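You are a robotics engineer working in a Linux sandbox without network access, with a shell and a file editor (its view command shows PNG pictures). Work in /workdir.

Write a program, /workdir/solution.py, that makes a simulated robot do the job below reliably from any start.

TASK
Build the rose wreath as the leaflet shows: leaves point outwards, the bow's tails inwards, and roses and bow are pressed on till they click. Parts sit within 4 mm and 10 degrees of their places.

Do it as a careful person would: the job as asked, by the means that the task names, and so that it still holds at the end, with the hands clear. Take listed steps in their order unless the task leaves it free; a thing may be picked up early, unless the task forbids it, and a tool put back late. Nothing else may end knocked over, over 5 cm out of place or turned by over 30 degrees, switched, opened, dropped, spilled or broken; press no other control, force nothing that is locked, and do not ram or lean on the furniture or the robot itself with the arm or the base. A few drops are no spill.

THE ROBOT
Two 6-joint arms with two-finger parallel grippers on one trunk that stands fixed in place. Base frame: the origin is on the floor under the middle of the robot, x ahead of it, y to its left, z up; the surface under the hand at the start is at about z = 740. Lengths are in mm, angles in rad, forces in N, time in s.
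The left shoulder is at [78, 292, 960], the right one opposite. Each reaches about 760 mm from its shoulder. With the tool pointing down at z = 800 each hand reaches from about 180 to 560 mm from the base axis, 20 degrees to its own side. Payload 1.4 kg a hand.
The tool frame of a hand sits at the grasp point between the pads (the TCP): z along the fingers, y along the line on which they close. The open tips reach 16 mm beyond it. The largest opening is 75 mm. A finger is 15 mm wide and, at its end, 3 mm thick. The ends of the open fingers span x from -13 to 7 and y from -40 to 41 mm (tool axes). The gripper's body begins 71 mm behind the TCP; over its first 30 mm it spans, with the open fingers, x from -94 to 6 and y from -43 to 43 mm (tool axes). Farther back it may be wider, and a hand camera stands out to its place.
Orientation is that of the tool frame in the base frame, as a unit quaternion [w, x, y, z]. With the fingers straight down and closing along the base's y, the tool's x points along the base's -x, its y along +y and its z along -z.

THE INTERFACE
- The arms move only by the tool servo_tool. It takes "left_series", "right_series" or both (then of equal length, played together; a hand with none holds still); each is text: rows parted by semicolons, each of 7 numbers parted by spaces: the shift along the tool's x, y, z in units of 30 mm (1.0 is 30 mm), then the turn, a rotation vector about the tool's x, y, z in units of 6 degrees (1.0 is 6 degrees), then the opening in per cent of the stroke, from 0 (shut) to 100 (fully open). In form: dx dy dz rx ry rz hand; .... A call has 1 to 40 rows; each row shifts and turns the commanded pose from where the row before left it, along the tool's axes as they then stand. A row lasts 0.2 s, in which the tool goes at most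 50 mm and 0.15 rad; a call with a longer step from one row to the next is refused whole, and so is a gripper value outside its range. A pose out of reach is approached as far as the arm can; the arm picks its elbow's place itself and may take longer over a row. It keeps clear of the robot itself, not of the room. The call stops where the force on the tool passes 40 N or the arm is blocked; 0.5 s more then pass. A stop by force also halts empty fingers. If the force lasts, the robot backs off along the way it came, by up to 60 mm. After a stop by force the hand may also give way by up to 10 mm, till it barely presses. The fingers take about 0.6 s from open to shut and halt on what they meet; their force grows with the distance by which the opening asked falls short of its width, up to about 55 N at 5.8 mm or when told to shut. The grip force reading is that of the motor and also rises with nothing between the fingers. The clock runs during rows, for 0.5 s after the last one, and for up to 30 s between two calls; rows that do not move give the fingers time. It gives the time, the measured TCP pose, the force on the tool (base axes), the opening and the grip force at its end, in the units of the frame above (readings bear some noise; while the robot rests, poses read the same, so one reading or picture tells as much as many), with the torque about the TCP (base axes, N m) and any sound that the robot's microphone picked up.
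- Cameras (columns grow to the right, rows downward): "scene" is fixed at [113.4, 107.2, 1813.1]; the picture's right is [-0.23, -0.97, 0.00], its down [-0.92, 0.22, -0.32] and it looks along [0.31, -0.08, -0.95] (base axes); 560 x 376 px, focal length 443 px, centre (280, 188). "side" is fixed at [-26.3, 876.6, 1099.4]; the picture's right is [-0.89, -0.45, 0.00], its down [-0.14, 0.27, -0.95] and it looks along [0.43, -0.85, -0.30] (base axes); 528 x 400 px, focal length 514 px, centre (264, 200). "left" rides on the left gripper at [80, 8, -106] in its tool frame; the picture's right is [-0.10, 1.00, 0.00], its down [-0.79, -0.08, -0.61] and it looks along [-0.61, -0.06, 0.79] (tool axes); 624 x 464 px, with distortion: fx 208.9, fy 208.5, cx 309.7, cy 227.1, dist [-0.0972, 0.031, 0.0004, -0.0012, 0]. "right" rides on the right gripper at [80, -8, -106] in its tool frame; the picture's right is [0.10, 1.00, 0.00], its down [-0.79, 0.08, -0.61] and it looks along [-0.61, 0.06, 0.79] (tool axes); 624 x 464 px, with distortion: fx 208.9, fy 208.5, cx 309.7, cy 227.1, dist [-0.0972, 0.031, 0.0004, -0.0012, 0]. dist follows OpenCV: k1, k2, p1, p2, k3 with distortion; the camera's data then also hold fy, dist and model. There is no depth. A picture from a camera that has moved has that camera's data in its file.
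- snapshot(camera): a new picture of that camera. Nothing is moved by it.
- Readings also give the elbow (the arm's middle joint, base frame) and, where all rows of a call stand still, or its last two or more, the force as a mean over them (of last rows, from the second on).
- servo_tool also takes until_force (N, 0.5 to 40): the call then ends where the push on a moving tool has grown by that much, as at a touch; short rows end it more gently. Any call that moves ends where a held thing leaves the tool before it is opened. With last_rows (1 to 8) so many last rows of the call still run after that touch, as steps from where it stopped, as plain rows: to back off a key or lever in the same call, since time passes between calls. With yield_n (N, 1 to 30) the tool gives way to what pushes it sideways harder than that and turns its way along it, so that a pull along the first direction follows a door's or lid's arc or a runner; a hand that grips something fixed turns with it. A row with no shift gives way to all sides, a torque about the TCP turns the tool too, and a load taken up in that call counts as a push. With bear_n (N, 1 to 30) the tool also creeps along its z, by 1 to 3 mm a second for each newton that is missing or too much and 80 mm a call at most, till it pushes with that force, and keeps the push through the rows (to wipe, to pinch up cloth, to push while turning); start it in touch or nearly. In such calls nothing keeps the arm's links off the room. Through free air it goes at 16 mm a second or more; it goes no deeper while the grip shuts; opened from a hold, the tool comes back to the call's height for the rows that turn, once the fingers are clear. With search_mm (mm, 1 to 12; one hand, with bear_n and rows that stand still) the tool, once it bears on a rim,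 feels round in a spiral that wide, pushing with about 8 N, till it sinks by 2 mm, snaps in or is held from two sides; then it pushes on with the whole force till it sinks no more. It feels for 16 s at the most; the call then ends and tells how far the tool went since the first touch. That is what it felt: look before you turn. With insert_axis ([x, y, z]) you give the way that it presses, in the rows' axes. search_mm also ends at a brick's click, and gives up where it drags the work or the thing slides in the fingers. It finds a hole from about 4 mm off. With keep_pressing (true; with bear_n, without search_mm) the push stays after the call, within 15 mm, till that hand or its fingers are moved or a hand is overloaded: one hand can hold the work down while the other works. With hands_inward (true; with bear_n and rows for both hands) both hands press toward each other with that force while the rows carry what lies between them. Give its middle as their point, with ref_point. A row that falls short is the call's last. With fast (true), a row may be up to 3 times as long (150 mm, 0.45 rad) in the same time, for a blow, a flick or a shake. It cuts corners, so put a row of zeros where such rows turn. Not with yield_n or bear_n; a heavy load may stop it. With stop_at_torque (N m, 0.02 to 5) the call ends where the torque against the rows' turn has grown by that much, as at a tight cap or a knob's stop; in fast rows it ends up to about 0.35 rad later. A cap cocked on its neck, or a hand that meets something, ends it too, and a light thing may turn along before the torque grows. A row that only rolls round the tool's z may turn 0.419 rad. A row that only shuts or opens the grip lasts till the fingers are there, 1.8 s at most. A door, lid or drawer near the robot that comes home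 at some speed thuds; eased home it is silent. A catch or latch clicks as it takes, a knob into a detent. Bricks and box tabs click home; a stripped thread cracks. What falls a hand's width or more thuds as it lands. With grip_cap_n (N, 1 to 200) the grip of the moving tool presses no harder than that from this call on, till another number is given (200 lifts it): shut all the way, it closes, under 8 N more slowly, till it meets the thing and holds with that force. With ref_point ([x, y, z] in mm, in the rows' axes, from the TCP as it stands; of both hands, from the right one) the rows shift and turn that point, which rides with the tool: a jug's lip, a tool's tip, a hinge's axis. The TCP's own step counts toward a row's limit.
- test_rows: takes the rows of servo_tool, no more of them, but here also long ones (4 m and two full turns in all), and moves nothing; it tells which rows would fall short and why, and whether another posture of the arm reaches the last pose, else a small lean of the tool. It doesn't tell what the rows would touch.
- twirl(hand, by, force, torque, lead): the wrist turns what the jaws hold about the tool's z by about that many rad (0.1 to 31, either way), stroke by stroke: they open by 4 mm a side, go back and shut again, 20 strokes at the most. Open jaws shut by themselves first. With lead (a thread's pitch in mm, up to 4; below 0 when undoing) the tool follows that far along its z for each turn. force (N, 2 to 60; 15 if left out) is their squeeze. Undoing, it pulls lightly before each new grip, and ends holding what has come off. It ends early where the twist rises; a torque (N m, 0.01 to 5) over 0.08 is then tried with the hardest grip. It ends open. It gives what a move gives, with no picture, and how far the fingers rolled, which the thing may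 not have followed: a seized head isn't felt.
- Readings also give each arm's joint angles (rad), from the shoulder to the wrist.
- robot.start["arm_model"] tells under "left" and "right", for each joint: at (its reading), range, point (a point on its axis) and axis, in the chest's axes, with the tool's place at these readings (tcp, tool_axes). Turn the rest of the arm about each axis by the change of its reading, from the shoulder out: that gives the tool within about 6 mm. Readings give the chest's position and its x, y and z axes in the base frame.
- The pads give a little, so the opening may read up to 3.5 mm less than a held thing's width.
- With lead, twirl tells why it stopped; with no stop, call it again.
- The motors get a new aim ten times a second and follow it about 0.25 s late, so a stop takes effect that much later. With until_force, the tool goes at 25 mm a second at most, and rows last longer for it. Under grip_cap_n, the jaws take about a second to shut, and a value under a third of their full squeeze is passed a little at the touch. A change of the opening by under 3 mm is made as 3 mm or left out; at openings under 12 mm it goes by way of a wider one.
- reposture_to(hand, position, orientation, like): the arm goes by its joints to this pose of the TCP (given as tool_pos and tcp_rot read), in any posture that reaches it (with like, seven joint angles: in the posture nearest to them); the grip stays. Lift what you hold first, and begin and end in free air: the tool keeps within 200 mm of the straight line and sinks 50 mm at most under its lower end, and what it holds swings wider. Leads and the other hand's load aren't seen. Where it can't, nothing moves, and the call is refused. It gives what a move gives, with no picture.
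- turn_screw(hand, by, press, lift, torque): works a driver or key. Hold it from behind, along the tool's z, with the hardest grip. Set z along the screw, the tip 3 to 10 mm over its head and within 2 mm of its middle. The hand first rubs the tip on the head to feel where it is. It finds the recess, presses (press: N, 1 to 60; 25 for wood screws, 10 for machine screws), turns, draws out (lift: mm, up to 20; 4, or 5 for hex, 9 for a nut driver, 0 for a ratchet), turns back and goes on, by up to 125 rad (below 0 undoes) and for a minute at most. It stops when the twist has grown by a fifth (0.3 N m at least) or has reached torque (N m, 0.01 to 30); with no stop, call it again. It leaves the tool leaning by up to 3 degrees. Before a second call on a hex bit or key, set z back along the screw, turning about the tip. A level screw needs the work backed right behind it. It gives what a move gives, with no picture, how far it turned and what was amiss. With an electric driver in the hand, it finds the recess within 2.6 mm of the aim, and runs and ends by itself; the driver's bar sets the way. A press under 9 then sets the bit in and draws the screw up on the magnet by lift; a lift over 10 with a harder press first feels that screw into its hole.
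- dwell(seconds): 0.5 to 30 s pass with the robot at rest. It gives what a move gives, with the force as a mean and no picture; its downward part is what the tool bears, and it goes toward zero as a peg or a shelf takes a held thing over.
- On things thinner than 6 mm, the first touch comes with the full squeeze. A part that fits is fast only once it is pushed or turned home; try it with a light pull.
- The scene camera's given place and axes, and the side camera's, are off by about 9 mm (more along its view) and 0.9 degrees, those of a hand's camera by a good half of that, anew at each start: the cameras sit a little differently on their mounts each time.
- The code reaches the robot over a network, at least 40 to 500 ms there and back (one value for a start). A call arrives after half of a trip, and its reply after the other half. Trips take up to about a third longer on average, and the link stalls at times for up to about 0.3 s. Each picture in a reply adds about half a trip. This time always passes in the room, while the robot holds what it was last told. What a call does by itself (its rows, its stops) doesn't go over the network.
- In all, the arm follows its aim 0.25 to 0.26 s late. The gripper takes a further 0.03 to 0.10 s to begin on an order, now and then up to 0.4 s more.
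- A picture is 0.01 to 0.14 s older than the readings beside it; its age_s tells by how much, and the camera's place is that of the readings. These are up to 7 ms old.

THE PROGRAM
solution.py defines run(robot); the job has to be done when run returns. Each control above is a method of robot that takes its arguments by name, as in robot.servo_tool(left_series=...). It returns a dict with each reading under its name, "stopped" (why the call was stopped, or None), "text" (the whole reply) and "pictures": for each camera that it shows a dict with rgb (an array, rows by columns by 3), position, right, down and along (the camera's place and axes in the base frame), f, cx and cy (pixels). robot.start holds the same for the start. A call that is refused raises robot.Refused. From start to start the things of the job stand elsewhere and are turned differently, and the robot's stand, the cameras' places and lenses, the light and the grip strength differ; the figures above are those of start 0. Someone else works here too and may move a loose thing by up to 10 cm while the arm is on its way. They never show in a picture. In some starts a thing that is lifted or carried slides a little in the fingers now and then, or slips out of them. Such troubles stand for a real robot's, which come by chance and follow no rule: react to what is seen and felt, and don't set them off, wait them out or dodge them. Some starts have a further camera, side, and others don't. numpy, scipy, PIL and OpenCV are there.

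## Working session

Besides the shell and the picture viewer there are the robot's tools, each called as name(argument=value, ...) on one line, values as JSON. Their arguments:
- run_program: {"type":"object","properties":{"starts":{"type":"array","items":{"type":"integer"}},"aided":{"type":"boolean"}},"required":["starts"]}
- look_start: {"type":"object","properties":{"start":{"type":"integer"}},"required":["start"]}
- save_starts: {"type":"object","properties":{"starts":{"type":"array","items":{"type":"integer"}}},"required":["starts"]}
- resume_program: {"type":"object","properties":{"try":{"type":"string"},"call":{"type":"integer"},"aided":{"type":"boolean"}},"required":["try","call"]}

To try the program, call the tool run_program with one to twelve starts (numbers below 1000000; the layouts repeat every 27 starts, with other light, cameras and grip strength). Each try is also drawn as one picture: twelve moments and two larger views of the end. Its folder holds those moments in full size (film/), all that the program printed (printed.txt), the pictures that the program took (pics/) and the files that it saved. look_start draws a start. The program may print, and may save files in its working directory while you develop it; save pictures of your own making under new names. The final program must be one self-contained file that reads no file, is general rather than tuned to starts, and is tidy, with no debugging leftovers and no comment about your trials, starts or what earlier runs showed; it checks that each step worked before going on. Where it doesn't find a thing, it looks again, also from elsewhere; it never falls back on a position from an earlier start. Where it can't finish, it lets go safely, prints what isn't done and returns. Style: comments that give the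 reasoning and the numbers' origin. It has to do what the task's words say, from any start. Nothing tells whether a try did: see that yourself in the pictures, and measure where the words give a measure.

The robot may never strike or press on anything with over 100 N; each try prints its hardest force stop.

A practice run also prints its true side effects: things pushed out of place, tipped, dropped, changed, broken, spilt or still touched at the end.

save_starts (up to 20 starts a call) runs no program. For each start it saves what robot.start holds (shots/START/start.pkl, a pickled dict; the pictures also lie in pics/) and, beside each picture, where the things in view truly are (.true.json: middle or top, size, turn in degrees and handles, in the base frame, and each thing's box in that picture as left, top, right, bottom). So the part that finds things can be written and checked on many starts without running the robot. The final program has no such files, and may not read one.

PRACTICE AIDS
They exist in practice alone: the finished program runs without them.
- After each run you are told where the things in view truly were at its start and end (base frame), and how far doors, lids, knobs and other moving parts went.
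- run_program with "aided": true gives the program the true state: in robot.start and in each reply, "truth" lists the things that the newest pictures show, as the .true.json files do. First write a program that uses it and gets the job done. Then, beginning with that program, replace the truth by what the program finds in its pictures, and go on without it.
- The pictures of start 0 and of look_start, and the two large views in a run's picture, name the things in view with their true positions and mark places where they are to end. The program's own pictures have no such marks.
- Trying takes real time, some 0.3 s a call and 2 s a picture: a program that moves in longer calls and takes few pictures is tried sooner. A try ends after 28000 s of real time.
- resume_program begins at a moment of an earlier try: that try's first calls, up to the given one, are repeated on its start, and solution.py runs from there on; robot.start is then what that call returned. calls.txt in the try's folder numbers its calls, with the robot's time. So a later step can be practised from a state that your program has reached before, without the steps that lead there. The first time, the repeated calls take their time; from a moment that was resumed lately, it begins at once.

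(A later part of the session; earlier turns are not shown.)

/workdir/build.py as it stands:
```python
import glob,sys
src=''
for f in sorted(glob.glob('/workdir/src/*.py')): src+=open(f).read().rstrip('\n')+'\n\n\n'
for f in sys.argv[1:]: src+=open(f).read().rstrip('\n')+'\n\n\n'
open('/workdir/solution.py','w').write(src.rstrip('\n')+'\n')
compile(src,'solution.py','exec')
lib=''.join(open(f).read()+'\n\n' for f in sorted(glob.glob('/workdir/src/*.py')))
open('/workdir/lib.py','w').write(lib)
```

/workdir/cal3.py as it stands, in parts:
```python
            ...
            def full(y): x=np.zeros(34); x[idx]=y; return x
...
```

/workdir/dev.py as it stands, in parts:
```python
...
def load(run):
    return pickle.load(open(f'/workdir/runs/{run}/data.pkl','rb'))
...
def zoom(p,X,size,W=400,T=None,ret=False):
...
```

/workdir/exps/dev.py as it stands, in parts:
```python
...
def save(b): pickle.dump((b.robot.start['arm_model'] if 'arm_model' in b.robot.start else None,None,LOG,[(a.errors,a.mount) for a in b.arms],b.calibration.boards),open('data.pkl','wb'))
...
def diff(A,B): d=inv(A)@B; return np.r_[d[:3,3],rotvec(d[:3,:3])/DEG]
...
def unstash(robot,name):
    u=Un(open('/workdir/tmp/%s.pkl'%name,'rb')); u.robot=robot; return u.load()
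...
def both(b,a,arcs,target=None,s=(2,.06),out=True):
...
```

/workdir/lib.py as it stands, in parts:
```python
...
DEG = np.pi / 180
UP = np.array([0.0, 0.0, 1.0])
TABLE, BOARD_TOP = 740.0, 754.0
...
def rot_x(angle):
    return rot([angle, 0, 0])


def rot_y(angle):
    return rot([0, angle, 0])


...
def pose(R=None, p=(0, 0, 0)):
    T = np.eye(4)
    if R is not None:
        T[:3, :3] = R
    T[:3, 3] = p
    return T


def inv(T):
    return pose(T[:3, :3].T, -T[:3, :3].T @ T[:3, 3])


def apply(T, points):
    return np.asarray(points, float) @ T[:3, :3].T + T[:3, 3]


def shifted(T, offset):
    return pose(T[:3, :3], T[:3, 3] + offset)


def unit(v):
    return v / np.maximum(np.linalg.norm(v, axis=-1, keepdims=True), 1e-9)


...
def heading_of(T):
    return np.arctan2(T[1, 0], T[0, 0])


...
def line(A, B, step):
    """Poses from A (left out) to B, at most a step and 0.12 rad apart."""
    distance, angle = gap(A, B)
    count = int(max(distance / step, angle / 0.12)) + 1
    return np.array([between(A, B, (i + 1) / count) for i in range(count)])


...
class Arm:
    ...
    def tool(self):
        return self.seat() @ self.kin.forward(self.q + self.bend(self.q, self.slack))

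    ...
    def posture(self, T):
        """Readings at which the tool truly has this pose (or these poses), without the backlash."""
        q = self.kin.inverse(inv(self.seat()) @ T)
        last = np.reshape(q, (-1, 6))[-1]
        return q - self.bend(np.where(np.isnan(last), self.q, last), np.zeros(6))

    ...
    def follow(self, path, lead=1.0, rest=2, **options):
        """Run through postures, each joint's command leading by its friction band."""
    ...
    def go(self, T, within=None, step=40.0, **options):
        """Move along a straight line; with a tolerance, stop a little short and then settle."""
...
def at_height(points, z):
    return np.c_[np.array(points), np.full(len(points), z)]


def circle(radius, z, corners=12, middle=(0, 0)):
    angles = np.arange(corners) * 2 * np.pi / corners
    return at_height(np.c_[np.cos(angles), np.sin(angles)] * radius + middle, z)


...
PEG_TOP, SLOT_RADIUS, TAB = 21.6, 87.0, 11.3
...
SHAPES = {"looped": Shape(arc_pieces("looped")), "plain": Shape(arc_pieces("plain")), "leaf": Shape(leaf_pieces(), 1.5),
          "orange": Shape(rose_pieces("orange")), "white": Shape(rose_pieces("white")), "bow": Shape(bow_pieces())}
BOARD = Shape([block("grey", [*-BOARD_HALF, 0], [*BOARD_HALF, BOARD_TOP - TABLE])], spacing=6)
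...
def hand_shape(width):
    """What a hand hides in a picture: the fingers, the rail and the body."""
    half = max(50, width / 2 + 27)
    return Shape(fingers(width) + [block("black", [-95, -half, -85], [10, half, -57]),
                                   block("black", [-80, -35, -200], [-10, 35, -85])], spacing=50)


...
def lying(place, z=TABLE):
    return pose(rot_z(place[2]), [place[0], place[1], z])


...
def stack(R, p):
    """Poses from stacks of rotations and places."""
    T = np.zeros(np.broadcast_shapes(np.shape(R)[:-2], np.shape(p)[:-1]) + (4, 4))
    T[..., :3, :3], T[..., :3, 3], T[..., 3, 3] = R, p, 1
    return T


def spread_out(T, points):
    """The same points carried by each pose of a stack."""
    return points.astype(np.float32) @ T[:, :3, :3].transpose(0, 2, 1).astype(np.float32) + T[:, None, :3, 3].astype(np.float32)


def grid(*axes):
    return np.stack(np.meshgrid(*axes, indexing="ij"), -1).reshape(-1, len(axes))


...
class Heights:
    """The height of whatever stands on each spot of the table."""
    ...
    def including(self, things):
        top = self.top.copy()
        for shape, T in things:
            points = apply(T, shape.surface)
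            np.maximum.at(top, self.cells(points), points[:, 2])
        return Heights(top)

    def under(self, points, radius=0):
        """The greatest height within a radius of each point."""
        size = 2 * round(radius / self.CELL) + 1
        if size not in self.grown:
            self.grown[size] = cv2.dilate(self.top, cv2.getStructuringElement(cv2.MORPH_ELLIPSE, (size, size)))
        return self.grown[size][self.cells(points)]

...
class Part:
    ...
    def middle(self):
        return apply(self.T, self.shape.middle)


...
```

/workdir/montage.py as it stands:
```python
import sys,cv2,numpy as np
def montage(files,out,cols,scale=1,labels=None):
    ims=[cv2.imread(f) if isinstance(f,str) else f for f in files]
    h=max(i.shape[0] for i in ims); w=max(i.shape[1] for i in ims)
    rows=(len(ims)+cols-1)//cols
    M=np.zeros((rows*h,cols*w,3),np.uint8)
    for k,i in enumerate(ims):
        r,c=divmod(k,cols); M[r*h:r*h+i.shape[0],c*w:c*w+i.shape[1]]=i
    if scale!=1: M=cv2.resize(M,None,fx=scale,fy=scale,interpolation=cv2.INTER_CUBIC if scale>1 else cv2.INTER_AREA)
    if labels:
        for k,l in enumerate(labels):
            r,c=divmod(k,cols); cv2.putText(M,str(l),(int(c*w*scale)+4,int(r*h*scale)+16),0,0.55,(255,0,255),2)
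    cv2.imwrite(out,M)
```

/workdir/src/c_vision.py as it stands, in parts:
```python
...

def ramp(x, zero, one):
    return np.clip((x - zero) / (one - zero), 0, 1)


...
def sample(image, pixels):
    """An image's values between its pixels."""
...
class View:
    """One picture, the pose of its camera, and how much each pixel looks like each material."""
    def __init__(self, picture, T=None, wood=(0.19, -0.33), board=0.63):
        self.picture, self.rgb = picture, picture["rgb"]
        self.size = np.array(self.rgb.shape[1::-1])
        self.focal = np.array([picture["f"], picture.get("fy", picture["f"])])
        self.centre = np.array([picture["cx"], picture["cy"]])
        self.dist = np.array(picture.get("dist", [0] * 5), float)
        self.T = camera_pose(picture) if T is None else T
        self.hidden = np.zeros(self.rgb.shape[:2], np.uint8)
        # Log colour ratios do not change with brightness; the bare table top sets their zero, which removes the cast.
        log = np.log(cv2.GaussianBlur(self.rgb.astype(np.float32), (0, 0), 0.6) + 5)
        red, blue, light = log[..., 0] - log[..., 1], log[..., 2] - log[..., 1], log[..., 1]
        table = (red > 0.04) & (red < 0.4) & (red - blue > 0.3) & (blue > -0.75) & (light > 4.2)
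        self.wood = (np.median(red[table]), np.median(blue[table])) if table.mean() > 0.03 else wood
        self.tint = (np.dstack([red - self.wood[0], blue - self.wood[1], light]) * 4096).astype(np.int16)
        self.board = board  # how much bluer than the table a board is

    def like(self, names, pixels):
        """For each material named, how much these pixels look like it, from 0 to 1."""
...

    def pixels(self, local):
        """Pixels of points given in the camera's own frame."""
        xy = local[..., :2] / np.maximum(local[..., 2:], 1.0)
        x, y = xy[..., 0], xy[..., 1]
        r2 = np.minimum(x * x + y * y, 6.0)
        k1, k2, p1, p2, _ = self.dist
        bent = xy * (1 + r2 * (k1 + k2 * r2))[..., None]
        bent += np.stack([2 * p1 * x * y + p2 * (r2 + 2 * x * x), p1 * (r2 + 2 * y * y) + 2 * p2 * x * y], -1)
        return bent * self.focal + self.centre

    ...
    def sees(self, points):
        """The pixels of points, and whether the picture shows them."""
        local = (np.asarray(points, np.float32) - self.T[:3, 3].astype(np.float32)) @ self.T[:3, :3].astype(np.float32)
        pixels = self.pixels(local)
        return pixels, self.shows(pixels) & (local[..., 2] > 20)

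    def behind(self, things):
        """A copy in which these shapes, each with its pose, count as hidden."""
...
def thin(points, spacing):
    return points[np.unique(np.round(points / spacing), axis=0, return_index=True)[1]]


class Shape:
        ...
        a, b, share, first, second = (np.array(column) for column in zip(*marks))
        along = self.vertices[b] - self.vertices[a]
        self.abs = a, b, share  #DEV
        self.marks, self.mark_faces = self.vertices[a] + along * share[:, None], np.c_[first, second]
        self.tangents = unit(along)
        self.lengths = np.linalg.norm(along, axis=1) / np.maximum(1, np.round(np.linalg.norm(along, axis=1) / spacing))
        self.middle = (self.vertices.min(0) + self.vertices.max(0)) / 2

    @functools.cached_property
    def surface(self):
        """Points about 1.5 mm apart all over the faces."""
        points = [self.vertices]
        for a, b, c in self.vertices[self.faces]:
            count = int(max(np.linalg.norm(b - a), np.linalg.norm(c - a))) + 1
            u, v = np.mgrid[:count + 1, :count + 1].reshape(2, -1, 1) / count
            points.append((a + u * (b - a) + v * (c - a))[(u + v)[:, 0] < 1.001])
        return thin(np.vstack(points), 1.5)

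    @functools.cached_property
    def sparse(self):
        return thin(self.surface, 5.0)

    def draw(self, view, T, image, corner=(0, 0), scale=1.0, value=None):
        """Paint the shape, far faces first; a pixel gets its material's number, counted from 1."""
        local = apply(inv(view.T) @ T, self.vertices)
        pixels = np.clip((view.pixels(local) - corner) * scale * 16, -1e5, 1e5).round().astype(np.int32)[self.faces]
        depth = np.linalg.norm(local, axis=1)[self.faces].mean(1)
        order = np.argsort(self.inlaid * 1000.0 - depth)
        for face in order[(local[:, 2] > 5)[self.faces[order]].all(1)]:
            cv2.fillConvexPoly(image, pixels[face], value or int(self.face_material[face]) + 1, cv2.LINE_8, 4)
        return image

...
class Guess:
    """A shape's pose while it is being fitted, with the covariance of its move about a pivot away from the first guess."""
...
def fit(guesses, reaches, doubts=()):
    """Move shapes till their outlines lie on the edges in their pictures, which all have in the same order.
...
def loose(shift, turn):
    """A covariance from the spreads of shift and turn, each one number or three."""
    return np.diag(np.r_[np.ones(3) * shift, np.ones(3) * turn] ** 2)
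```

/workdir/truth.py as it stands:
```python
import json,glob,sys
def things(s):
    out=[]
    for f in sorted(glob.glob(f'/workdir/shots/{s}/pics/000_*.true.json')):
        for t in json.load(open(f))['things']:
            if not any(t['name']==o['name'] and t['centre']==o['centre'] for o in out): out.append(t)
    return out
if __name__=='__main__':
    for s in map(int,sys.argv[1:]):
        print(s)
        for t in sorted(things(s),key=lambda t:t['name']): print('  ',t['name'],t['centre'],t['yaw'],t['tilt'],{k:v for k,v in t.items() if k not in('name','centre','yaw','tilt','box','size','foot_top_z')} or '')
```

resume_program(try="031_start0", call=66, aided=true)

```text
start 0: the program ran to its end; ended at 260 s after 116 calls; force stops 0; side effects: wreath sprig0 is still touched; picture: runs/032_start0/film.png
truly, at the start (base frame, mm): looped wreath arc middle [584.0, 93.0, 751.0], turned -84.0 degrees; plain wreath arc middle [593.0, 306.0, 757.0], turned -77.0 degrees; plain wreath arc middle [460.0, 399.0, 765.0], turned -90.0 degrees; plain wreath arc middle [370.0, 463.0, 765.0], turned -108.0 degrees; leaf sprig middle [457.0, 239.0, 742.0], turned 67.0 degrees; leaf sprig middle [477.0, -160.0, 759.0], turned 0.0 degrees; leaf sprig middle [280.0, -104.0, 749.0], turned 7.0 degrees; leaf sprig middle [616.0, -58.0, 742.0], turned 74.0 degrees; leaf sprig middle [603.0, -300.0, 742.0], turned -58.0 degrees; wreath rose middle [343.0, 71.0, 756.0], turned -41.0 degrees; wreath rose middle [365.0, -329.0, 756.0], turned 51.0 degrees; wreath rose middle [402.0, -160.0, 770.0], turned -90.0 degrees; wreath rose middle [354.0, -253.0, 770.0], turned -13.0 degrees; wreath rose middle [266.0, -32.0, 756.0], turned 49.0 degrees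; wreath rose middle [267.0, -286.0, 756.0], turned 55.0 degrees; satin bow middle [298.0, 231.0, 754.0], turned -148.0 degrees
truly, at the end (base frame, mm): looped wreath arc middle [584.0, 93.0, 751.0], turned -84.0 degrees; plain wreath arc middle [593.0, 306.0, 757.0], turned -77.0 degrees; plain wreath arc middle [459.0, 399.0, 765.0], turned -90.0 degrees; plain wreath arc middle [370.0, 463.0, 765.0], turned -108.0 degrees; leaf sprig middle [491.0, 397.0, 793.0], turned 0.0 degrees; leaf sprig middle [477.0, -160.0, 759.0], turned 0.0 degrees; leaf sprig middle [280.0, -104.0, 749.0], turned 7.0 degrees; leaf sprig middle [616.0, -58.0, 742.0], turned 74.0 degrees; leaf sprig middle [603.0, -300.0, 742.0], turned -58.0 degrees; wreath rose middle [343.0, 71.0, 756.0], turned -41.0 degrees; wreath rose middle [365.0, -329.0, 756.0], turned 51.0 degrees; wreath rose middle [402.0, -160.0, 770.0], turned -90.0 degrees; wreath rose middle [354.0, -253.0, 770.0], turned -13.0 degrees; wreath rose middle [266.0, -32.0, 756.0], turned 49.0 degrees; wreath rose middle [267.0, -286.0, 756.0], turned 55.0 degrees; satin bow middle [298.0, 231.0, 754.0], turned -148.0 degrees
(0, 0) [1.8 2.7 1.7] [ 0.3  1.5 -2.3] [ 4.6  1.1 -1.2] [ 0.4  1.2 -2.6] piv [0.1 0.1 0. ]
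(0, 0) [2.5 3.6 1.5] [ 0.1  3.3 -0.6] [3.9 1.1 0.1] [ 0.2  3.4 -1. ] piv [ 0.2 -0.2  0.1]
(1.2, 0) [3.  2.9 1. ] [ 1.8  2.6 -0.5] [ 4.5  1.4 -0.2] [ 2.5  3.2 -0.2] piv [ 0.1 -0.1  0.1]
(-1.2, 0) [0.2 2.8 1.3] [-0.8  2.8 -0.3] [4.4 1.4 0.3] [-0.5  2.9 -1. ] piv [ 0.1 -0.   0. ]
(0, 1.5) [1.9 4.8 1.3] [ 0.3  4.8 -0.3] [ 4.8  1.1 -0.8] [ 0.6  4.5 -0.5] piv [ 0.1 -0.1  0.1]
(0, -1.5) [1.1 1.2 1.5] [-0.7  0.7 -3. ] [ 4.7  1.5 -1.2] [ 0.4  0.7 -2.9] piv [ 0.2 -0.2  0.1]
```

```bash
cd /workdir && cat > exps/e23.py <<'EOF'
def run(robot):
    b=unstash(robot,'s4'); L,R=b.arms; arc,p=b.first,b.p; a=L
    S=lambda:arc.T@b.S; c=np.array([-1.2,-2.95,-TAB])
    def at(x,y,z,t=20): 
        Rr=rot_y(-t*DEG)@rot_x(t*DEG); return S()@pose(Rr,np.array([x-1.75,y-3.55,z])-Rr@c)@inv(a.hold)
    def where(): return apply(inv(S())@a.tool@a.hold,c)+[1.75,3.55,0]
    def path(*T): a.follow(a.posture(np.vstack([line(A,B,1.5) for A,B in zip(T,T[1:])])))
    for k,(u,v) in enumerate(((0,0),(0,0),(1.2,0),(-1.2,0),(0,1.5),(0,-1.5),(2.5,1.5),(1.2,3))):
        a.go(at(2+u,3+v,4),.8); vs=both(b,L,[arc],s=(.7,.03),out=False); a.go(at(2+u,3+v,1.5),.7); w0=where()
        path(a.tool,at(1.5+u,2.5+v,-1.5),at(-4+u,-7+v,-3.5)); w1=where(); f=a.force
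        a.go(shifted(a.tool,[0,0,-2]),step=1); w3=where()
        h=a.hold; T=arc.T; vs+=both(b,L,[arc],s=(.7,.05),out=False); w2=where(); print((u,v),w0,w1,f,w3,w2,'piv',diff(h,a.hold)[3:],'arc',diff(T@b.S,S())[[0,1,5]])
        for x in vs: x.log['focus']=[0,0,-8]
        a.go(shifted(a.tool,[0,0,9]),step=3); both(b,L,[arc],s=(1,.05),out=False)
    save(b)
EOF
python3 build.py exps/dev.py exps/e23.py
```

```text
(no output)
```

resume_program(try="031_start0", call=66, aided=true)

```text
start 0: the program ran to its end; ended at 321 s after 158 calls; force stops 0; side effects: wreath sprig0 is still touched; picture: runs/033_start0/film.png
truly, at the start (base frame, mm): looped wreath arc middle [584.0, 93.0, 751.0], turned -84.0 degrees; plain wreath arc middle [593.0, 306.0, 757.0], turned -77.0 degrees; plain wreath arc middle [460.0, 399.0, 765.0], turned -90.0 degrees; plain wreath arc middle [370.0, 463.0, 765.0], turned -108.0 degrees; leaf sprig middle [457.0, 239.0, 742.0], turned 67.0 degrees; leaf sprig middle [477.0, -160.0, 759.0], turned 0.0 degrees; leaf sprig middle [280.0, -104.0, 749.0], turned 7.0 degrees; leaf sprig middle [616.0, -58.0, 742.0], turned 74.0 degrees; leaf sprig middle [603.0, -300.0, 742.0], turned -58.0 degrees; wreath rose middle [343.0, 71.0, 756.0], turned -41.0 degrees; wreath rose middle [365.0, -329.0, 756.0], turned 51.0 degrees; wreath rose middle [402.0, -160.0, 770.0], turned -90.0 degrees; wreath rose middle [354.0, -253.0, 770.0], turned -13.0 degrees; wreath rose middle [266.0, -32.0, 756.0], turned 49.0 degrees; wreath rose middle [267.0, -286.0, 756.0], turned 55.0 degrees; satin bow middle [298.0, 231.0, 754.0], turned -148.0 degrees
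truly, at the end (base frame, mm): looped wreath arc middle [584.0, 93.0, 751.0], turned -84.0 degrees; plain wreath arc middle [593.0, 306.0, 757.0], turned -77.0 degrees; plain wreath arc middle [450.0, 391.0, 765.0], turned -94.0 degrees; plain wreath arc middle [370.0, 463.0, 765.0], turned -108.0 degrees; leaf sprig middle [481.0, 385.0, 797.0], turned -3.0 degrees; leaf sprig middle [477.0, -160.0, 759.0], turned 0.0 degrees; leaf sprig middle [280.0, -104.0, 749.0], turned 7.0 degrees; leaf sprig middle [616.0, -58.0, 742.0], turned 74.0 degrees; leaf sprig middle [603.0, -300.0, 742.0], turned -58.0 degrees; wreath rose middle [343.0, 71.0, 756.0], turned -41.0 degrees; wreath rose middle [365.0, -329.0, 756.0], turned 51.0 degrees; wreath rose middle [402.0, -160.0, 770.0], turned -90.0 degrees; wreath rose middle [354.0, -253.0, 770.0], turned -13.0 degrees; wreath rose middle [266.0, -32.0, 756.0], turned 49.0 degrees; wreath rose middle [267.0, -286.0, 756.0], turned 55.0 degrees; satin bow middle [298.0, 231.0, 754.0], turned -148.0 degrees
(0, 0) [2.2 3.3 1. ] [-0.5 -0.7 -1. ] [ 5.   1.4 -1.4] [ 0.7  0.  -3.2] [ 1.5  1.7 -3.3] piv [0.1 0.2 0.1] arc [-0.4 -2.1 -0.7]
(0, 0) [1.8 3.1 1.6] [-0.  -1.7 -0.8] [ 4.1  1.6 -1.5] [ 0.9 -0.6 -3. ] [ 1.7  1.3 -3.3] piv [ 0.1 -0.   0.1] arc [-0.5 -1.7 -0.7]
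(1.2, 0) [3.3 2.7 1.4] [-0.9 -2.  -1.6] [ 5.   1.4 -1.7] [-0.1 -1.3 -3. ] [ 1.7  1.1 -3. ] piv [ 0.  -0.   0.1] arc [-1.3 -2.1 -1. ]
(-1.2, 0) [0.3 3.4 1.4] [-4.2 -1.5 -1.3] [ 4.5  1.5 -1.4] [-3.8 -1.5 -2. ] [-1.3  0.1 -0.8] piv [ 0.1 -0.1  0.1] arc [-2.2 -1.  -0.2]
(0, 1.5) [1.7 4.8 1.9] [-3.   0.4 -1. ] [ 5.   1.2 -1.5] [-2.6  0.7 -1.6] [-1.5  1.4 -0.8] piv [ 0.  -0.   0.1] arc [-0.8 -0.6 -0. ]
(0, -1.5) [1.6 1.1 1.7] [-2.4 -3.3 -1.4] [ 4.7  1.1 -1.7] [-2.2 -3.3 -2.2] [ 0.1 -1.3 -0.8] piv [0. 0. 0.] arc [-1.7 -1.7 -0.8]
(2.5, 1.5) [4.6 4.6 1.6] [-0.8 -1.5 -1.8] [ 4.5  1.4 -1.4] [ 0.4 -1.2 -2.6] [ 1.6  0.6 -2.2] piv [0.1 0.  0.1] arc [-0.9 -2.  -0.6]
(1.2, 3) [3.4 6.6 1.7] [-1.4 -0.1 -1.6] [ 4.9  1.8 -1.6] [ 0.  -0.1 -2.5] [ 1.3  1.5 -1.9] piv [-0. -0.  0.] arc [-0.9 -1.2 -0.6]
```

```bash
cd /workdir
python3 - <<'EOF'
from dev import *
for r in ('012_start0','012_start8','010_start21'):
    d=load(r); log=d[2]; print(r,len(log),[ (l['cam'][0],l.get('tag')) for l in log[:20]], log[1].keys(), d[4])
print(log[0]['truth'][0])
EOF
python3 - <<'EOF'
from truth import things
import numpy as np
from collections import Counter
print(Counter(t['name'] for s in range(27) for t in things(s)))
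for n in ('leaf sprig','wreath rose','satin bow','plain wreath arc','looped wreath arc'):
    T=[t for s in range(27) for t in things(s) if t['name']==n]; c=np.array([t['centre'] for t in T])
    print(n,c.min(0),c.max(0),sorted(Counter(int(round(t['tilt']/4)*4) for t in T).items()))
EOF
```

```text
012_start0 56 [('s', None), ('l', 'cal'), ('l', 'cal'), ('l', 'cal'), ('l', 'cal'), ('l', 'cal'), ('l', 'cal'), ('l', 'cal'), ('l', 'cal'), ('r', 'cal'), ('r', 'cal'), ('r', 'cal'), ('r', 'cal'), ('r', 'cal'), ('r', 'cal'), ('r', 'cal'), ('r', 'cal'), ('l', {'name': 'looped wreath arc', 'centre': [584.0, 93.0, 751.0], 'size': [139.0, 88.0, 22.0], 'yaw': -84.0, 'tilt': 0, 'foot_top_z': [740.0, 762.0]}), ('l', {'name': 'looped wreath arc', 'centre': [584.0, 93.0, 751.0], 'size': [139.0, 88.0, 22.0], 'yaw': -84.0, 'tilt': 0, 'foot_top_z': [740.0, 762.0]}), ('l', {'name': 'looped wreath arc', 'centre': [584.0, 93.0, 751.0], 'size': [139.0, 88.0, 22.0], 'yaw': -84.0, 'tilt': 0, 'foot_top_z': [740.0, 762.0]})] dict_keys(['cam', 'pic', 'q', 'slack', 'T', 'tool', 'width', 'tag', 'truth']) [[ 421.5   402.96   -0.  ]
 [ 419.31 -159.78   -0.  ]]
012_start8 41 [('s', None), ('l', 'cal'), ('l', 'cal'), ('l', 'cal'), ('l', 'cal'), ('l', 'cal'), ('l', 'cal'), ('l', 'cal'), ('l', 'cal'), ('r', 'cal'), ('r', 'cal'), ('r', 'cal'), ('r', 'cal'), ('r', 'cal'), ('r', 'cal'), ('r', 'cal'), ('r', 'cal'), ('l', {'name': 'satin bow', 'centre': [228.0, 189.0, 755.0], 'size': [62.0, 63.0, 29.0], 'yaw': -20.0, 'tilt': 9, 'foot_top_z': [734.0, 776.0]}), ('l', {'name': 'satin bow', 'centre': [228.0, 189.0, 755.0], 'size': [62.0, 63.0, 29.0], 'yaw': -20.0, 'tilt': 9, 'foot_top_z': [734.0, 776.0]}), ('l', {'name': 'satin bow', 'centre': [228.0, 189.0, 755.0], 'size': [62.0, 63.0, 29.0], 'yaw': -20.0, 'tilt':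 9, 'foot_top_z': [734.0, 776.0]})] dict_keys(['cam', 'pic', 'q', 'slack', 'T', 'tool', 'width', 'tag', 'truth']) [[ 382.59  207.33    0.06]
 [ 391.95 -309.83   -0.03]]
010_start21 53 [('s', None), ('l', 'cal'), ('l', 'cal'), ('l', 'cal'), ('l', 'cal'), ('l', 'cal'), ('l', 'cal'), ('l', 'cal'), ('l', 'cal'), ('r', 'cal'), ('r', 'cal'), ('r', 'cal'), ('r', 'cal'), ('r', 'cal'), ('r', 'cal'), ('r', 'cal'), ('r', 'cal'), ('l', 'fingers'), ('l', 'fingers'), ('l', 'fingers')] dict_keys(['cam', 'pic', 'q', 'slack', 'T', 'tool', 'width', 'tag', 'truth']) [[ 481.88  464.97    0.13]
 [ 476.56 -127.17   -0.03]]
{'name': 'looped wreath arc', 'centre': [588.0, 218.0, 751.0], 'size': [139.0, 88.0, 22.0], 'yaw': 136.0, 'tilt': 0, 'foot_top_z': [740.0, 762.0]}
Counter({'wreath rose': 162, 'leaf sprig': 135, 'plain wreath arc': 81, 'looped wreath arc': 27, 'satin bow': 27})
leaf sprig [ 209. -549.  741.] [738. 239. 759.] [(4, 28), (16, 8), (32, 93), (40, 1), (64, 5)]
wreath rose [ 204. -484.  756.] [730. 240. 770.] [(0, 144), (4, 2), (8, 4), (64, 2), (180, 10)]
satin bow [228.  89. 754.] [593. 562. 768.] [(0, 13), (4, 4), (8, 3), (24, 1), (32, 1), (36, 3), (40, 2)]
plain wreath arc [313. 117. 751.] [670. 547. 765.] [(0, 66), (8, 5), (12, 3), (16, 1), (20, 3), (24, 1), (32, 2)]
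looped wreath arc [470. -67. 751.] [686. 224. 751.] [(0, 27)]
```

```bash
cd /workdir && python3 - <<'EOF'
s=open('src/c_vision.py').read()
s=s.replace('''        self.board = board  # how much bluer than the table a board is
''','''        self.board = board  # how much bluer than the table a board is
        self.paints = {}
''')
s=s.replace('''    def pixels(self, local):
''','''    def paint(self, name):
        """The same for the whole picture, from 0 to 255."""
        if name not in self.paints:
            self.paints[name] = (255 * self.like([name], np.indices(self.size).T)[0]).astype(np.uint8)
        return self.paints[name]

    def pixels(self, local):
''')
s=s.replace('''    def draw(self, view''','''    @functools.cached_property
    def spots(self):
        """For each coloured material, points spread evenly over its faces."""
        a, b, c = self.vertices[self.faces].transpose(1, 0, 2)
        areas = np.linalg.norm(np.cross(b - a, c - a), axis=1) * np.isin(np.array(self.materials), PAINTS)[self.face_material]
        faces = np.searchsorted(np.cumsum(areas), (np.arange(70) + 0.5) / 70 * areas.sum())
        points = np.einsum("nk,nki->ni", np.random.default_rng(0).dirichlet([0.7] * 3, 70), self.vertices[self.faces[faces]])
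        return {self.materials[m]: points[self.face_material[faces] == m] for m in np.unique(self.face_material[faces])}

    def draw(self, view''')
s=s.replace('''def ramp(x, zero, one):''','''PAINTS = ("green", "red", "orange", "white")


def ramp(x, zero, one):''')
open('src/c_vision.py','w').write(s)
EOF
cat > src/fa_find.py <<'EOF'
# ---------------------------------------------------------------- finding the parts

ARCS, ROSES = ("looped", "plain"), ("orange", "white")
STOCK = {"looped": 1, "plain": 3, "bow": 1, "orange": 3, "white": 3, "leaf": 5}
# The tilts about its y, in degrees, in which a part stays on a flat top or (the leaf, upright) in a slot.
RESTS = {"looped": [0], "plain": [0], "bow": [0], "leaf": [34, 34, 0], "orange": [0, 64, 180], "white": [0, 64, 180]}


def resting(shape, R, places, ground):
    """Poses with these turns, their middles over these places, lowered onto the ground."""
    T = stack(R, at_height(places, 0)) @ pose(None, -shape.middle)
    world = spread_out(T, shape.sparse)
    T[:, 2, 3] += (ground.under(world) - world[..., 2]).max(1)
    return T


def best_views(views, point, count):
    """The pictures that show a point largest, and from different sides."""
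    views = [view for view in views if view.sees(point + circle(12, 0, 4))[1].all()]
    offsets = np.array([view.T[:3, 3] - point for view in views]).reshape(-1, 3)
    worth, chosen = np.array([view.focal[0] for view in views]) / np.linalg.norm(offsets, axis=1), []
    for _ in range(min(count, len(views))):
        chosen.append(worth.argmax())
        worth *= ramp(np.linalg.norm(unit(offsets) - unit(offsets[chosen[-1]]), axis=1), -0.2, 0.7)
        worth[chosen] = 0
    return [views[i] for i in chosen]


def cover(shape, views, point, blur):
    """A function that tells for many poses how much of the shape lies on its colours, in pictures blurred by so many mm."""
    images = []
    for view in views:
        either = np.max([view.paint(name) for name in shape.spots], 0)
        sigma = max(0.3, blur * view.focal[0] / np.linalg.norm(view.T[:3, 3] - point))
        for name, points in shape.spots.items():
            # One part of a thing may hide another, so any of its colours counts for something; hidden pixels tell nothing.
            image = np.where(view.hidden, np.uint8(120), cv2.addWeighted(either, 0.6, view.paint(name), 0.4, 0))
            images.append((view, points, cv2.GaussianBlur(image, (0, 0), sigma)))
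    return lambda T: sum(sample(image, view.pixels(spread_out(inv(view.T) @ T, points))).sum(1)
                         for view, points, image in images) / (255 * 70 * len(views))


def search(kinds, point, reach, views, ground, hint=None):
    """The part that best explains the pictures near a point: its quality from 0 to 1, its kind and its pose.

    Random poses are scored by the colours under them, the best are bred for a few rounds, and the last ones are fitted."""
    rng, shape, count = np.random.default_rng(1), SHAPES[kinds[-1]], 1800
    tilts = np.outer(rng.choice(RESTS[kinds[0]], count) * DEG, [0, 1, 0])
    leans = rng.normal(size=(count, 3)) * rng.choice([0, 0, 0.2, 0.3 if kinds[0] in ARCS else 0.8], (count, 1))
    R = Rotation.from_rotvec(np.outer(rng.uniform(0, 2 * np.pi, count), UP)) * Rotation.from_rotvec(leans) * Rotation.from_rotvec(tilts)
    T = resting(shape, R.as_matrix(), point[:2] + rng.uniform(-reach, reach, (count, 2)), ground)
    keys = np.array([[0, 0, 0], [0, 0, 30]]) if kinds[0] in ROSES else thin(shape.sparse, 30)
    size = np.linalg.norm(shape.sparse - shape.middle, axis=1).mean()
    for step, kept in ((4, 20), (3, 14), (2.2, 10), (1.5, 7), (1, 5), (0, 4)):
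        scores = cover(shape, views, point, 0.7 * step)(T)
        lowered = resting(shape, T[:, :3, :3], spread_out(T, shape.middle[None])[:, 0, :2], ground)
        scores -= np.minimum(0.008 * np.abs(T - lowered)[:, 2, 3], 0.04 if kinds[0] == "leaf" else 0.2)
        places, best = spread_out(T, keys), []
        for _ in range(kept):
            best.append(scores.argmax())
            scores[np.linalg.norm(places - places[best[-1]], axis=2).mean(1) < 9] -= 1
        T = T[best]
        if step:
            moves = rng.normal(size=(kept, 50, 6)) * step * np.r_[1, 1, 0.7, 0.8 / size, 0.8 / size, 1.2 / size]
            moves[:, 0] = 0
            middles = spread_out(T, shape.middle[None])
            R = Rotation.from_rotvec(moves[..., 3:].reshape(-1, 3)).as_matrix().reshape(kept, -1, 3, 3) @ T[:, None, :3, :3]
            T = stack(R, middles + moves[..., :3]).reshape(-1, 4, 4) @ pose(None, -shape.middle)
    sharp, found = cover(shape, views, point, 0), []
    T = T[sharp(T) > sharp(T).max() - 0.12]
    for kind, start in [(kind, start) for kind in kinds for start in [*T, *([] if hint is None else [hint])]]:
        guess = Guess(SHAPES[kind], start, loose(3, 3 / size), views[:4])
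        fit([guess], (5, 3, 2, 2), [loose(0.7, 0.002)] * len(guess.views))
        found.append((np.sqrt(guess.share * sharp(guess.T[None])[0]), kind, guess.T))
        search.last = [(round(q, 2), k[0], round(np.arccos(P[2, 2]) / DEG)) for q, k, P in found]  #DEV
    return max(found, key=lambda each: each[0])


class Colours:
    """For each spot of the table, how well the pictures agree that something of each colour lies on it."""

    def __init__(self, views, ground):
        self.spots = grid(np.arange(130, 860, 5), np.arange(-700, 760, 5)).reshape(146, -1, 2)
        level = ground.under(self.spots)
        points = np.array([np.dstack([self.spots, np.minimum(level, BOARD_TOP) + height]) for height in (7, 14, 21)])
        totals, weights = np.zeros(points.shape[:3] + (len(PAINTS),)), np.full(points.shape[:3], 0.15)
        for view in views:
            pixels, seen = view.sees(points)
            weight = seen * view.focal[0] / np.linalg.norm(points - view.T[:3, 3], axis=3)
            totals += weight[..., None] * sample(np.dstack([view.paint(name) for name in PAINTS]), pixels) / 255
            weights += weight
        self.maps = ramp((totals / weights[..., None]).max(0), 0.2, 1) * (level < BOARD_TOP + 10)[..., None]

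    def erase(self, points, radius):
        near = np.zeros(self.spots.shape[:2], np.uint8)
        for x, y in ((points[:, :2] - self.spots[0, 0]) / 5).round().astype(int).tolist():
            cv2.circle(near, (y, x), round(radius / 5), 1, -1)
        self.maps[near > 0] = 0

    def peak(self, paint, size):
        heat = cv2.GaussianBlur(self.maps[..., PAINTS.index(paint)], (0, 0), size / 5)
        return heat.max(), self.spots[np.unravel_index(heat.argmax(), heat.shape)]


def find_parts(views, ground, known, wanted):
    """Look in the pictures for parts of the kinds wanted, beside the known things; the big ones come first."""
    colours, found, wanted = Colours(views, ground), [], list(wanted)
    for shape, T in known:
        colours.erase(apply(T, shape.sparse), 5)
    for kinds, paint, size in ((ARCS, "green", 20), (["bow"], "red", 12), (["orange"], "orange", 11),
                               (["white"], "white", 11), (["leaf"], "green", 10)):
        spare = copy.deepcopy(colours)
        for _ in range(sum(kind in kinds for kind in wanted) + 4):
            heat, spot = spare.peak(paint, size)
            if heat < 0.08 or not set(kinds) & set(wanted):
                break
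            point = np.r_[spot, ground.under(spot) + 13]
            things = [(shape, T) for shape, T in known + [(SHAPES[kind], T) for kind, T in found]
                      if np.linalg.norm(apply(T, shape.middle) - point) < 200]
            some = [view.behind(things) for view in best_views(views, point, 5)]
            quality, kind, T = search(kinds, point, size, some, ground.including(things)) if some else (0, None, None)
            find_parts.log.append((kind, spot, round(heat, 2), round(quality, 2), getattr(search, 'last', 0)))  #DEV
            spare.erase(point[None], 2 * size)
            if quality > 0.55 and kind in wanted:
                wanted.remove(kind)
                found.append((kind, T))
                for each in (colours, spare):
                    each.erase(apply(T, SHAPES[kind].sparse), 8)
    return found


find_parts.log = []  #DEV
EOF
sed -i '/^ROSES = ("orange", "white")$/d' src/g_grasps.py
python3 build.py
cat > findtest.py <<'EOF'
import sys,time
from dev import *
from truth import things
NAME={'looped':'looped wreath arc','plain':'plain wreath arc','leaf':'leaf sprig','orange':'wreath rose','white':'wreath rose','bow':'satin bow'}
CEN={'looped':[91.3,-1.6,10.8],'plain':[74.5,-1.6,10.8],'leaf':[21.5,0,4.5],'orange':[0,0,16],'white':[0,0,16],'bow':[-18.5,0,14.4]}
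def compare(found,start,verbose=False):
    tr=[t for t in things(start%27) if t['name'] in NAME.values()]; rows=[]
    for k,T in found:
        c=apply(T,CEN[k]); t=min([t for t in tr if t['name']==NAME[k]],key=lambda t:np.linalg.norm(c-t['centre']))
        yaw=heading_of(T)/DEG-(0 if k=='leaf' else 90)
        rows.append((k,t,c-t['centre'],np.arccos(np.clip(T[2,2],-1,1))/DEG-t['tilt'],0 if k in ROSES or t['tilt']>50 else (yaw-t['yaw']+180)%360-180))
    X=np.array([r[1]['centre'] for r in rows]); D=np.array([r[2] for r in rows]); m=np.median(D,0); bad=[]
    for k,t,d,dt,dy in rows:
        if verbose or np.linalg.norm(d-m)>7 or abs(dt)>12 or abs(dy)>10: bad.append('%s %s t%d d%s dt%d dy%d'%(k,t['centre'],t['tilt'],(d-m).round(),dt,dy))
    miss=[(t['name'],t['centre'],t['tilt']) for t in tr if not any(r[1] is t and np.linalg.norm(r[2]-m)<25 for r in rows)]
    return 'n%d off%s'%(len(rows),m.round())+''.join('\n    '+x for x in bad)+('\n    MISSING %s'%miss if miss else '')
def views_of(run):
    d=load(run); log=d[2][:17]; views=[]
    for l in log[1:]:
        v=View(l['pic'],l['T']); views.append(v.behind([(hand_shape(75),l['tool'])]) if 0 else v)
        cv2.fillPoly(v.hidden,[np.array([[232,195],[385,195],[480,290],[430,464],[200,464],[140,290]])],255)
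    sc=View(log[0]['pic']); gs=[Guess(BOARD,lying(p),loose(1e-3,1e-5),[sc],trust=lambda P:P[:,2]>13.5) for p in d[4]]
    fit(gs,(12,8,5,3,2,2),[loose(12,.016)]); sc.T=gs[0].views[0].T
    return [sc]+views,d[4]
if __name__=='__main__':
    run=sys.argv[1]; views,boards=views_of(run); ground=Heights().including([(BOARD,lying(p)) for p in boards]); t=time.time()
    found=find_parts(views,ground,[],[k for k,n in STOCK.items() for _ in range(n)]); print(time.time()-t)
    for l in find_parts.log: print(*l)
    print(compare(found,int(run.split('start')[1])))
EOF
export OMP_NUM_THREADS=1; python3 findtest.py 012_start8 | sed 's/np.float64//g'
```

```text
/workdir/lib.py:1074: RuntimeWarning: invalid value encountered in arccos
  search.last = [(round(q, 2), k[0], round(np.arccos(P[2, 2]) / DEG)) for q, k, P in found]  #DEV
Traceback (most recent call last):
  File "/workdir/findtest.py", line 27, in <module>
    found=find_parts(views,ground,[],[k for k,n in STOCK.items() for _ in range(n)]); print(time.time()-t)
  File "/workdir/lib.py", line 1120, in find_parts
    quality, kind, T = search(kinds, point, size, some, ground.including(things)) if some else (0, None, None)
                       ~~~~~~^^^^^^^^^^^^^^^^^^^^^^^^^^^^^^^^^^^^^^^^^^^^^^^^^^^^
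  File "/workdir/lib.py", line 1074, in search
    search.last = [(round(q, 2), k[0], round(np.arccos(P[2, 2]) / DEG)) for q, k, P in found]  #DEV
                                       ~~~~~^^^^^^^^^^^^^^^^^^^^^^^^^^
ValueError: cannot convert float NaN to integer
```

```bash
cd /workdir && sed -i 's/round(np.arccos(P\[2, 2\]) \/ DEG))/round(np.arccos(min(P[2, 2], 1)) \/ DEG))/; s/search.last = \[(round(q, 2)/search.last = [(round(float(q), 2)/' src/fa_find.py && python3 build.py && export OMP_NUM_THREADS=1; python3 findtest.py 012_start8 | sed "s/np.float64//g; s/[(),']//g"
```

```text
16.273298501968384
plain [525 215] 0.83 0.85 [0.73 l 12 0.39 l 20 0.59 l 14 0.61 l 11 0.85 p 11 0.41 p 20 0.68 p 13 0.71 p 11]
plain [415 210] 0.75 0.88 [0.74 l 1 0.65 l 3 0.68 l 2 0.53 l 11 0.88 p 1 0.78 p 2 0.8 p 3 0.58 p 11]
plain [315 215] 0.65 0.91 [0.72 l 1 0.6 l 1 0.55 l 5 0.57 l 8 0.91 p 0 0.76 p 0 0.66 p 4 0.76 p 4]
plain [445   5] 0.65 0.82 [0.77 l 1 0.61 l 1 0.56 l 1 0.73 l 2 0.82 p 1 0.67 p 1 0.64 p 1 0.76 p 4]
plain [505   5] 0.47 0.82 [0.77 l 1 0.77 l 1 0.56 l 3 0.57 l 9 0.82 p 1 0.82 p 1 0.63 p 3 0.65 p 8]
plain [ 440 -310] 0.4 0.27 [0.22 l 31 0.21 l 34 0.16 l 36 0.24 l 36 0.26 p 31 0.27 p 33 0.17 p 35 0.27 p 35]
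plain [ 220 -275] 0.36 0.13 [0.07 l 25 0.06 l 35 0.08 l 10 0.11 l 15 0.11 p 26 0.1 p 37 0.12 p 14 0.13 p 17]
plain [260  -5] 0.32 0.09 [0.07 l 21 0.06 l 27 0.03 l 12 0.07 l 30 0.09 p 22 0.06 p 25 0.06 p 12 0.06 p 32]
bow [230 200] 0.77 0.86 [0.86 b 10 0.85 b 10 0.53 b 26 0.43 b 73]
orange [ 395 -120] 0.84 0.51 [0.38 o 64 0.51 o 154 0.39 o 110 0.4 o 66]
orange [ 370 -275] 0.83 0.43 [0.38 o 59 0.39 o 129 0.42 o 112 0.43 o 119]
orange [ 270 -165] 0.82 0.78 [0.78 o 1 0.49 o 53 0.4 o 65 0.52 o 166]
orange [ 265 -690] 0.57 0.3 [0.3 o 4 0.23 o 179 0.23 o 174 0.27 o 178]
orange [ 235 -670] 0.36 0.31 [0.31 o 6 0.27 o 164 0.23 o 175 0.2 o 61]
orange [ 275 -665] 0.25 0.35 [0.35 o 154 0.32 o 8 0.24 o 66 0.25 o 36]
orange [ 230 -700] 0.24 0.26 [0.24 o 179 0.23 o 171 0.24 o 179 0.26 o 177]
white [ 300 -280] 0.97 0.0 [0.0 w 64 0.0 w 121 0.0 w 173 0.0 w 0]
white [ 305 -340] 0.97 0.0 [0.0 w 180 0.0 w 0 0.0 w 0 0.0 w 2]
white [ 330 -235] 0.97 0.02 [0.0 w 180 0.0 w 64 0.0 w 64 0.02 w 0]
white [ 360 -340] 0.97 0.18 [0.18 w 6 0.16 w 12 0.1 w 159 0.11 w 179]
white [ 430 -250] 0.97 0.23 [0.23 w 108 0.15 w 143 0.19 w 123 0.15 w 154]
white [355 120] 0.96 0.11 [0.04 w 177 0.01 w 151 0.11 w 174 0.0 w 180]
white [ 410 -365] 0.96 0.23 [0.05 w 179 0.19 w 4 0.23 w 18 0.09 w 172]
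leaf [430  10] 0.92 0.41 [0.32 l 51 0.3 l 125 0.29 l 144 0.41 l 29]
leaf [490   0] 0.9 0.52 [0.36 l 24 0.35 l 55 0.33 l 29 0.52 l 34]
leaf [ 440 -310] 0.81 0.51 [0.42 l 115 0.4 l 101 0.51 l 157 0.42 l 51]
leaf [ 220 -280] 0.77 0.84 [0.28 l 69 0.69 l 21 0.84 l 29 0.38 l 156]
leaf [260  -5] 0.73 0.81 [0.81 l 33 0.58 l 164 0.54 l 157 0.35 l 83]
leaf [460  -5] 0.72 0.44 [0.44 l 31 0.34 l 32 0.32 l 32 0.3 l 31]
leaf [520   5] 0.58 0.49 [0.36 l 29 0.49 l 34 0.47 l 31 0.41 l 33]
leaf [ 530 -215] 0.51 0.36 [0.36 l 102 0.28 l 129 0.32 l 63 0.31 l 127]
leaf [ 600 -410] 0.49 0.38 [0.37 l 13 0.33 l 15 0.38 l 72 0.36 l 6]
n7 off[-6. -3. -0.]
    plain [414.0 211.0 765.0] t0 d[9. 0. 1.] dt1 dy0
    MISSING [looped wreath arc [470.0 -4.0 751.0] 0 leaf sprig [445.0 -306.0 759.0] 4 leaf sprig [468.0 -549.0 742.0] 34 leaf sprig [281.0 -480.0 742.0] 34 wreath rose [398.0 -114.0 756.0] 0 wreath rose [374.0 -270.0 770.0] 0 wreath rose [319.0 -93.0 756.0] 0 wreath rose [546.0 -209.0 760.0] 63 wreath rose [597.0 -396.0 756.0] 180]
```

```bash
cd /workdir && cat > tmp/t1.py <<'EOF'
import sys; sys.path.insert(0,'/workdir')
from findtest import *
views,boards=views_of('012_start8'); ground=Heights().including([(BOARD,lying(p)) for p in boards])
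ims=[]
for X,n in (((392,-117,756),'orange'),((368,-273,770),'white'),((464,-7,750),'green')):
    for v in best_views(views,np.array(X,float),5):
        im=zoom(v.picture,X,200,200,v.T); p=dict(v.picture,rgb=np.dstack([v.paint(n),v.paint(n),np.maximum(v.hidden//2,v.paint(n))])); ims.append(np.vstack([im,zoom(p,X,200,200,v.T)]))
montage(ims,'/workdir/tmp/seen.png',5)
EOF
python3 tmp/t1.py
```

```text
(no output)
```

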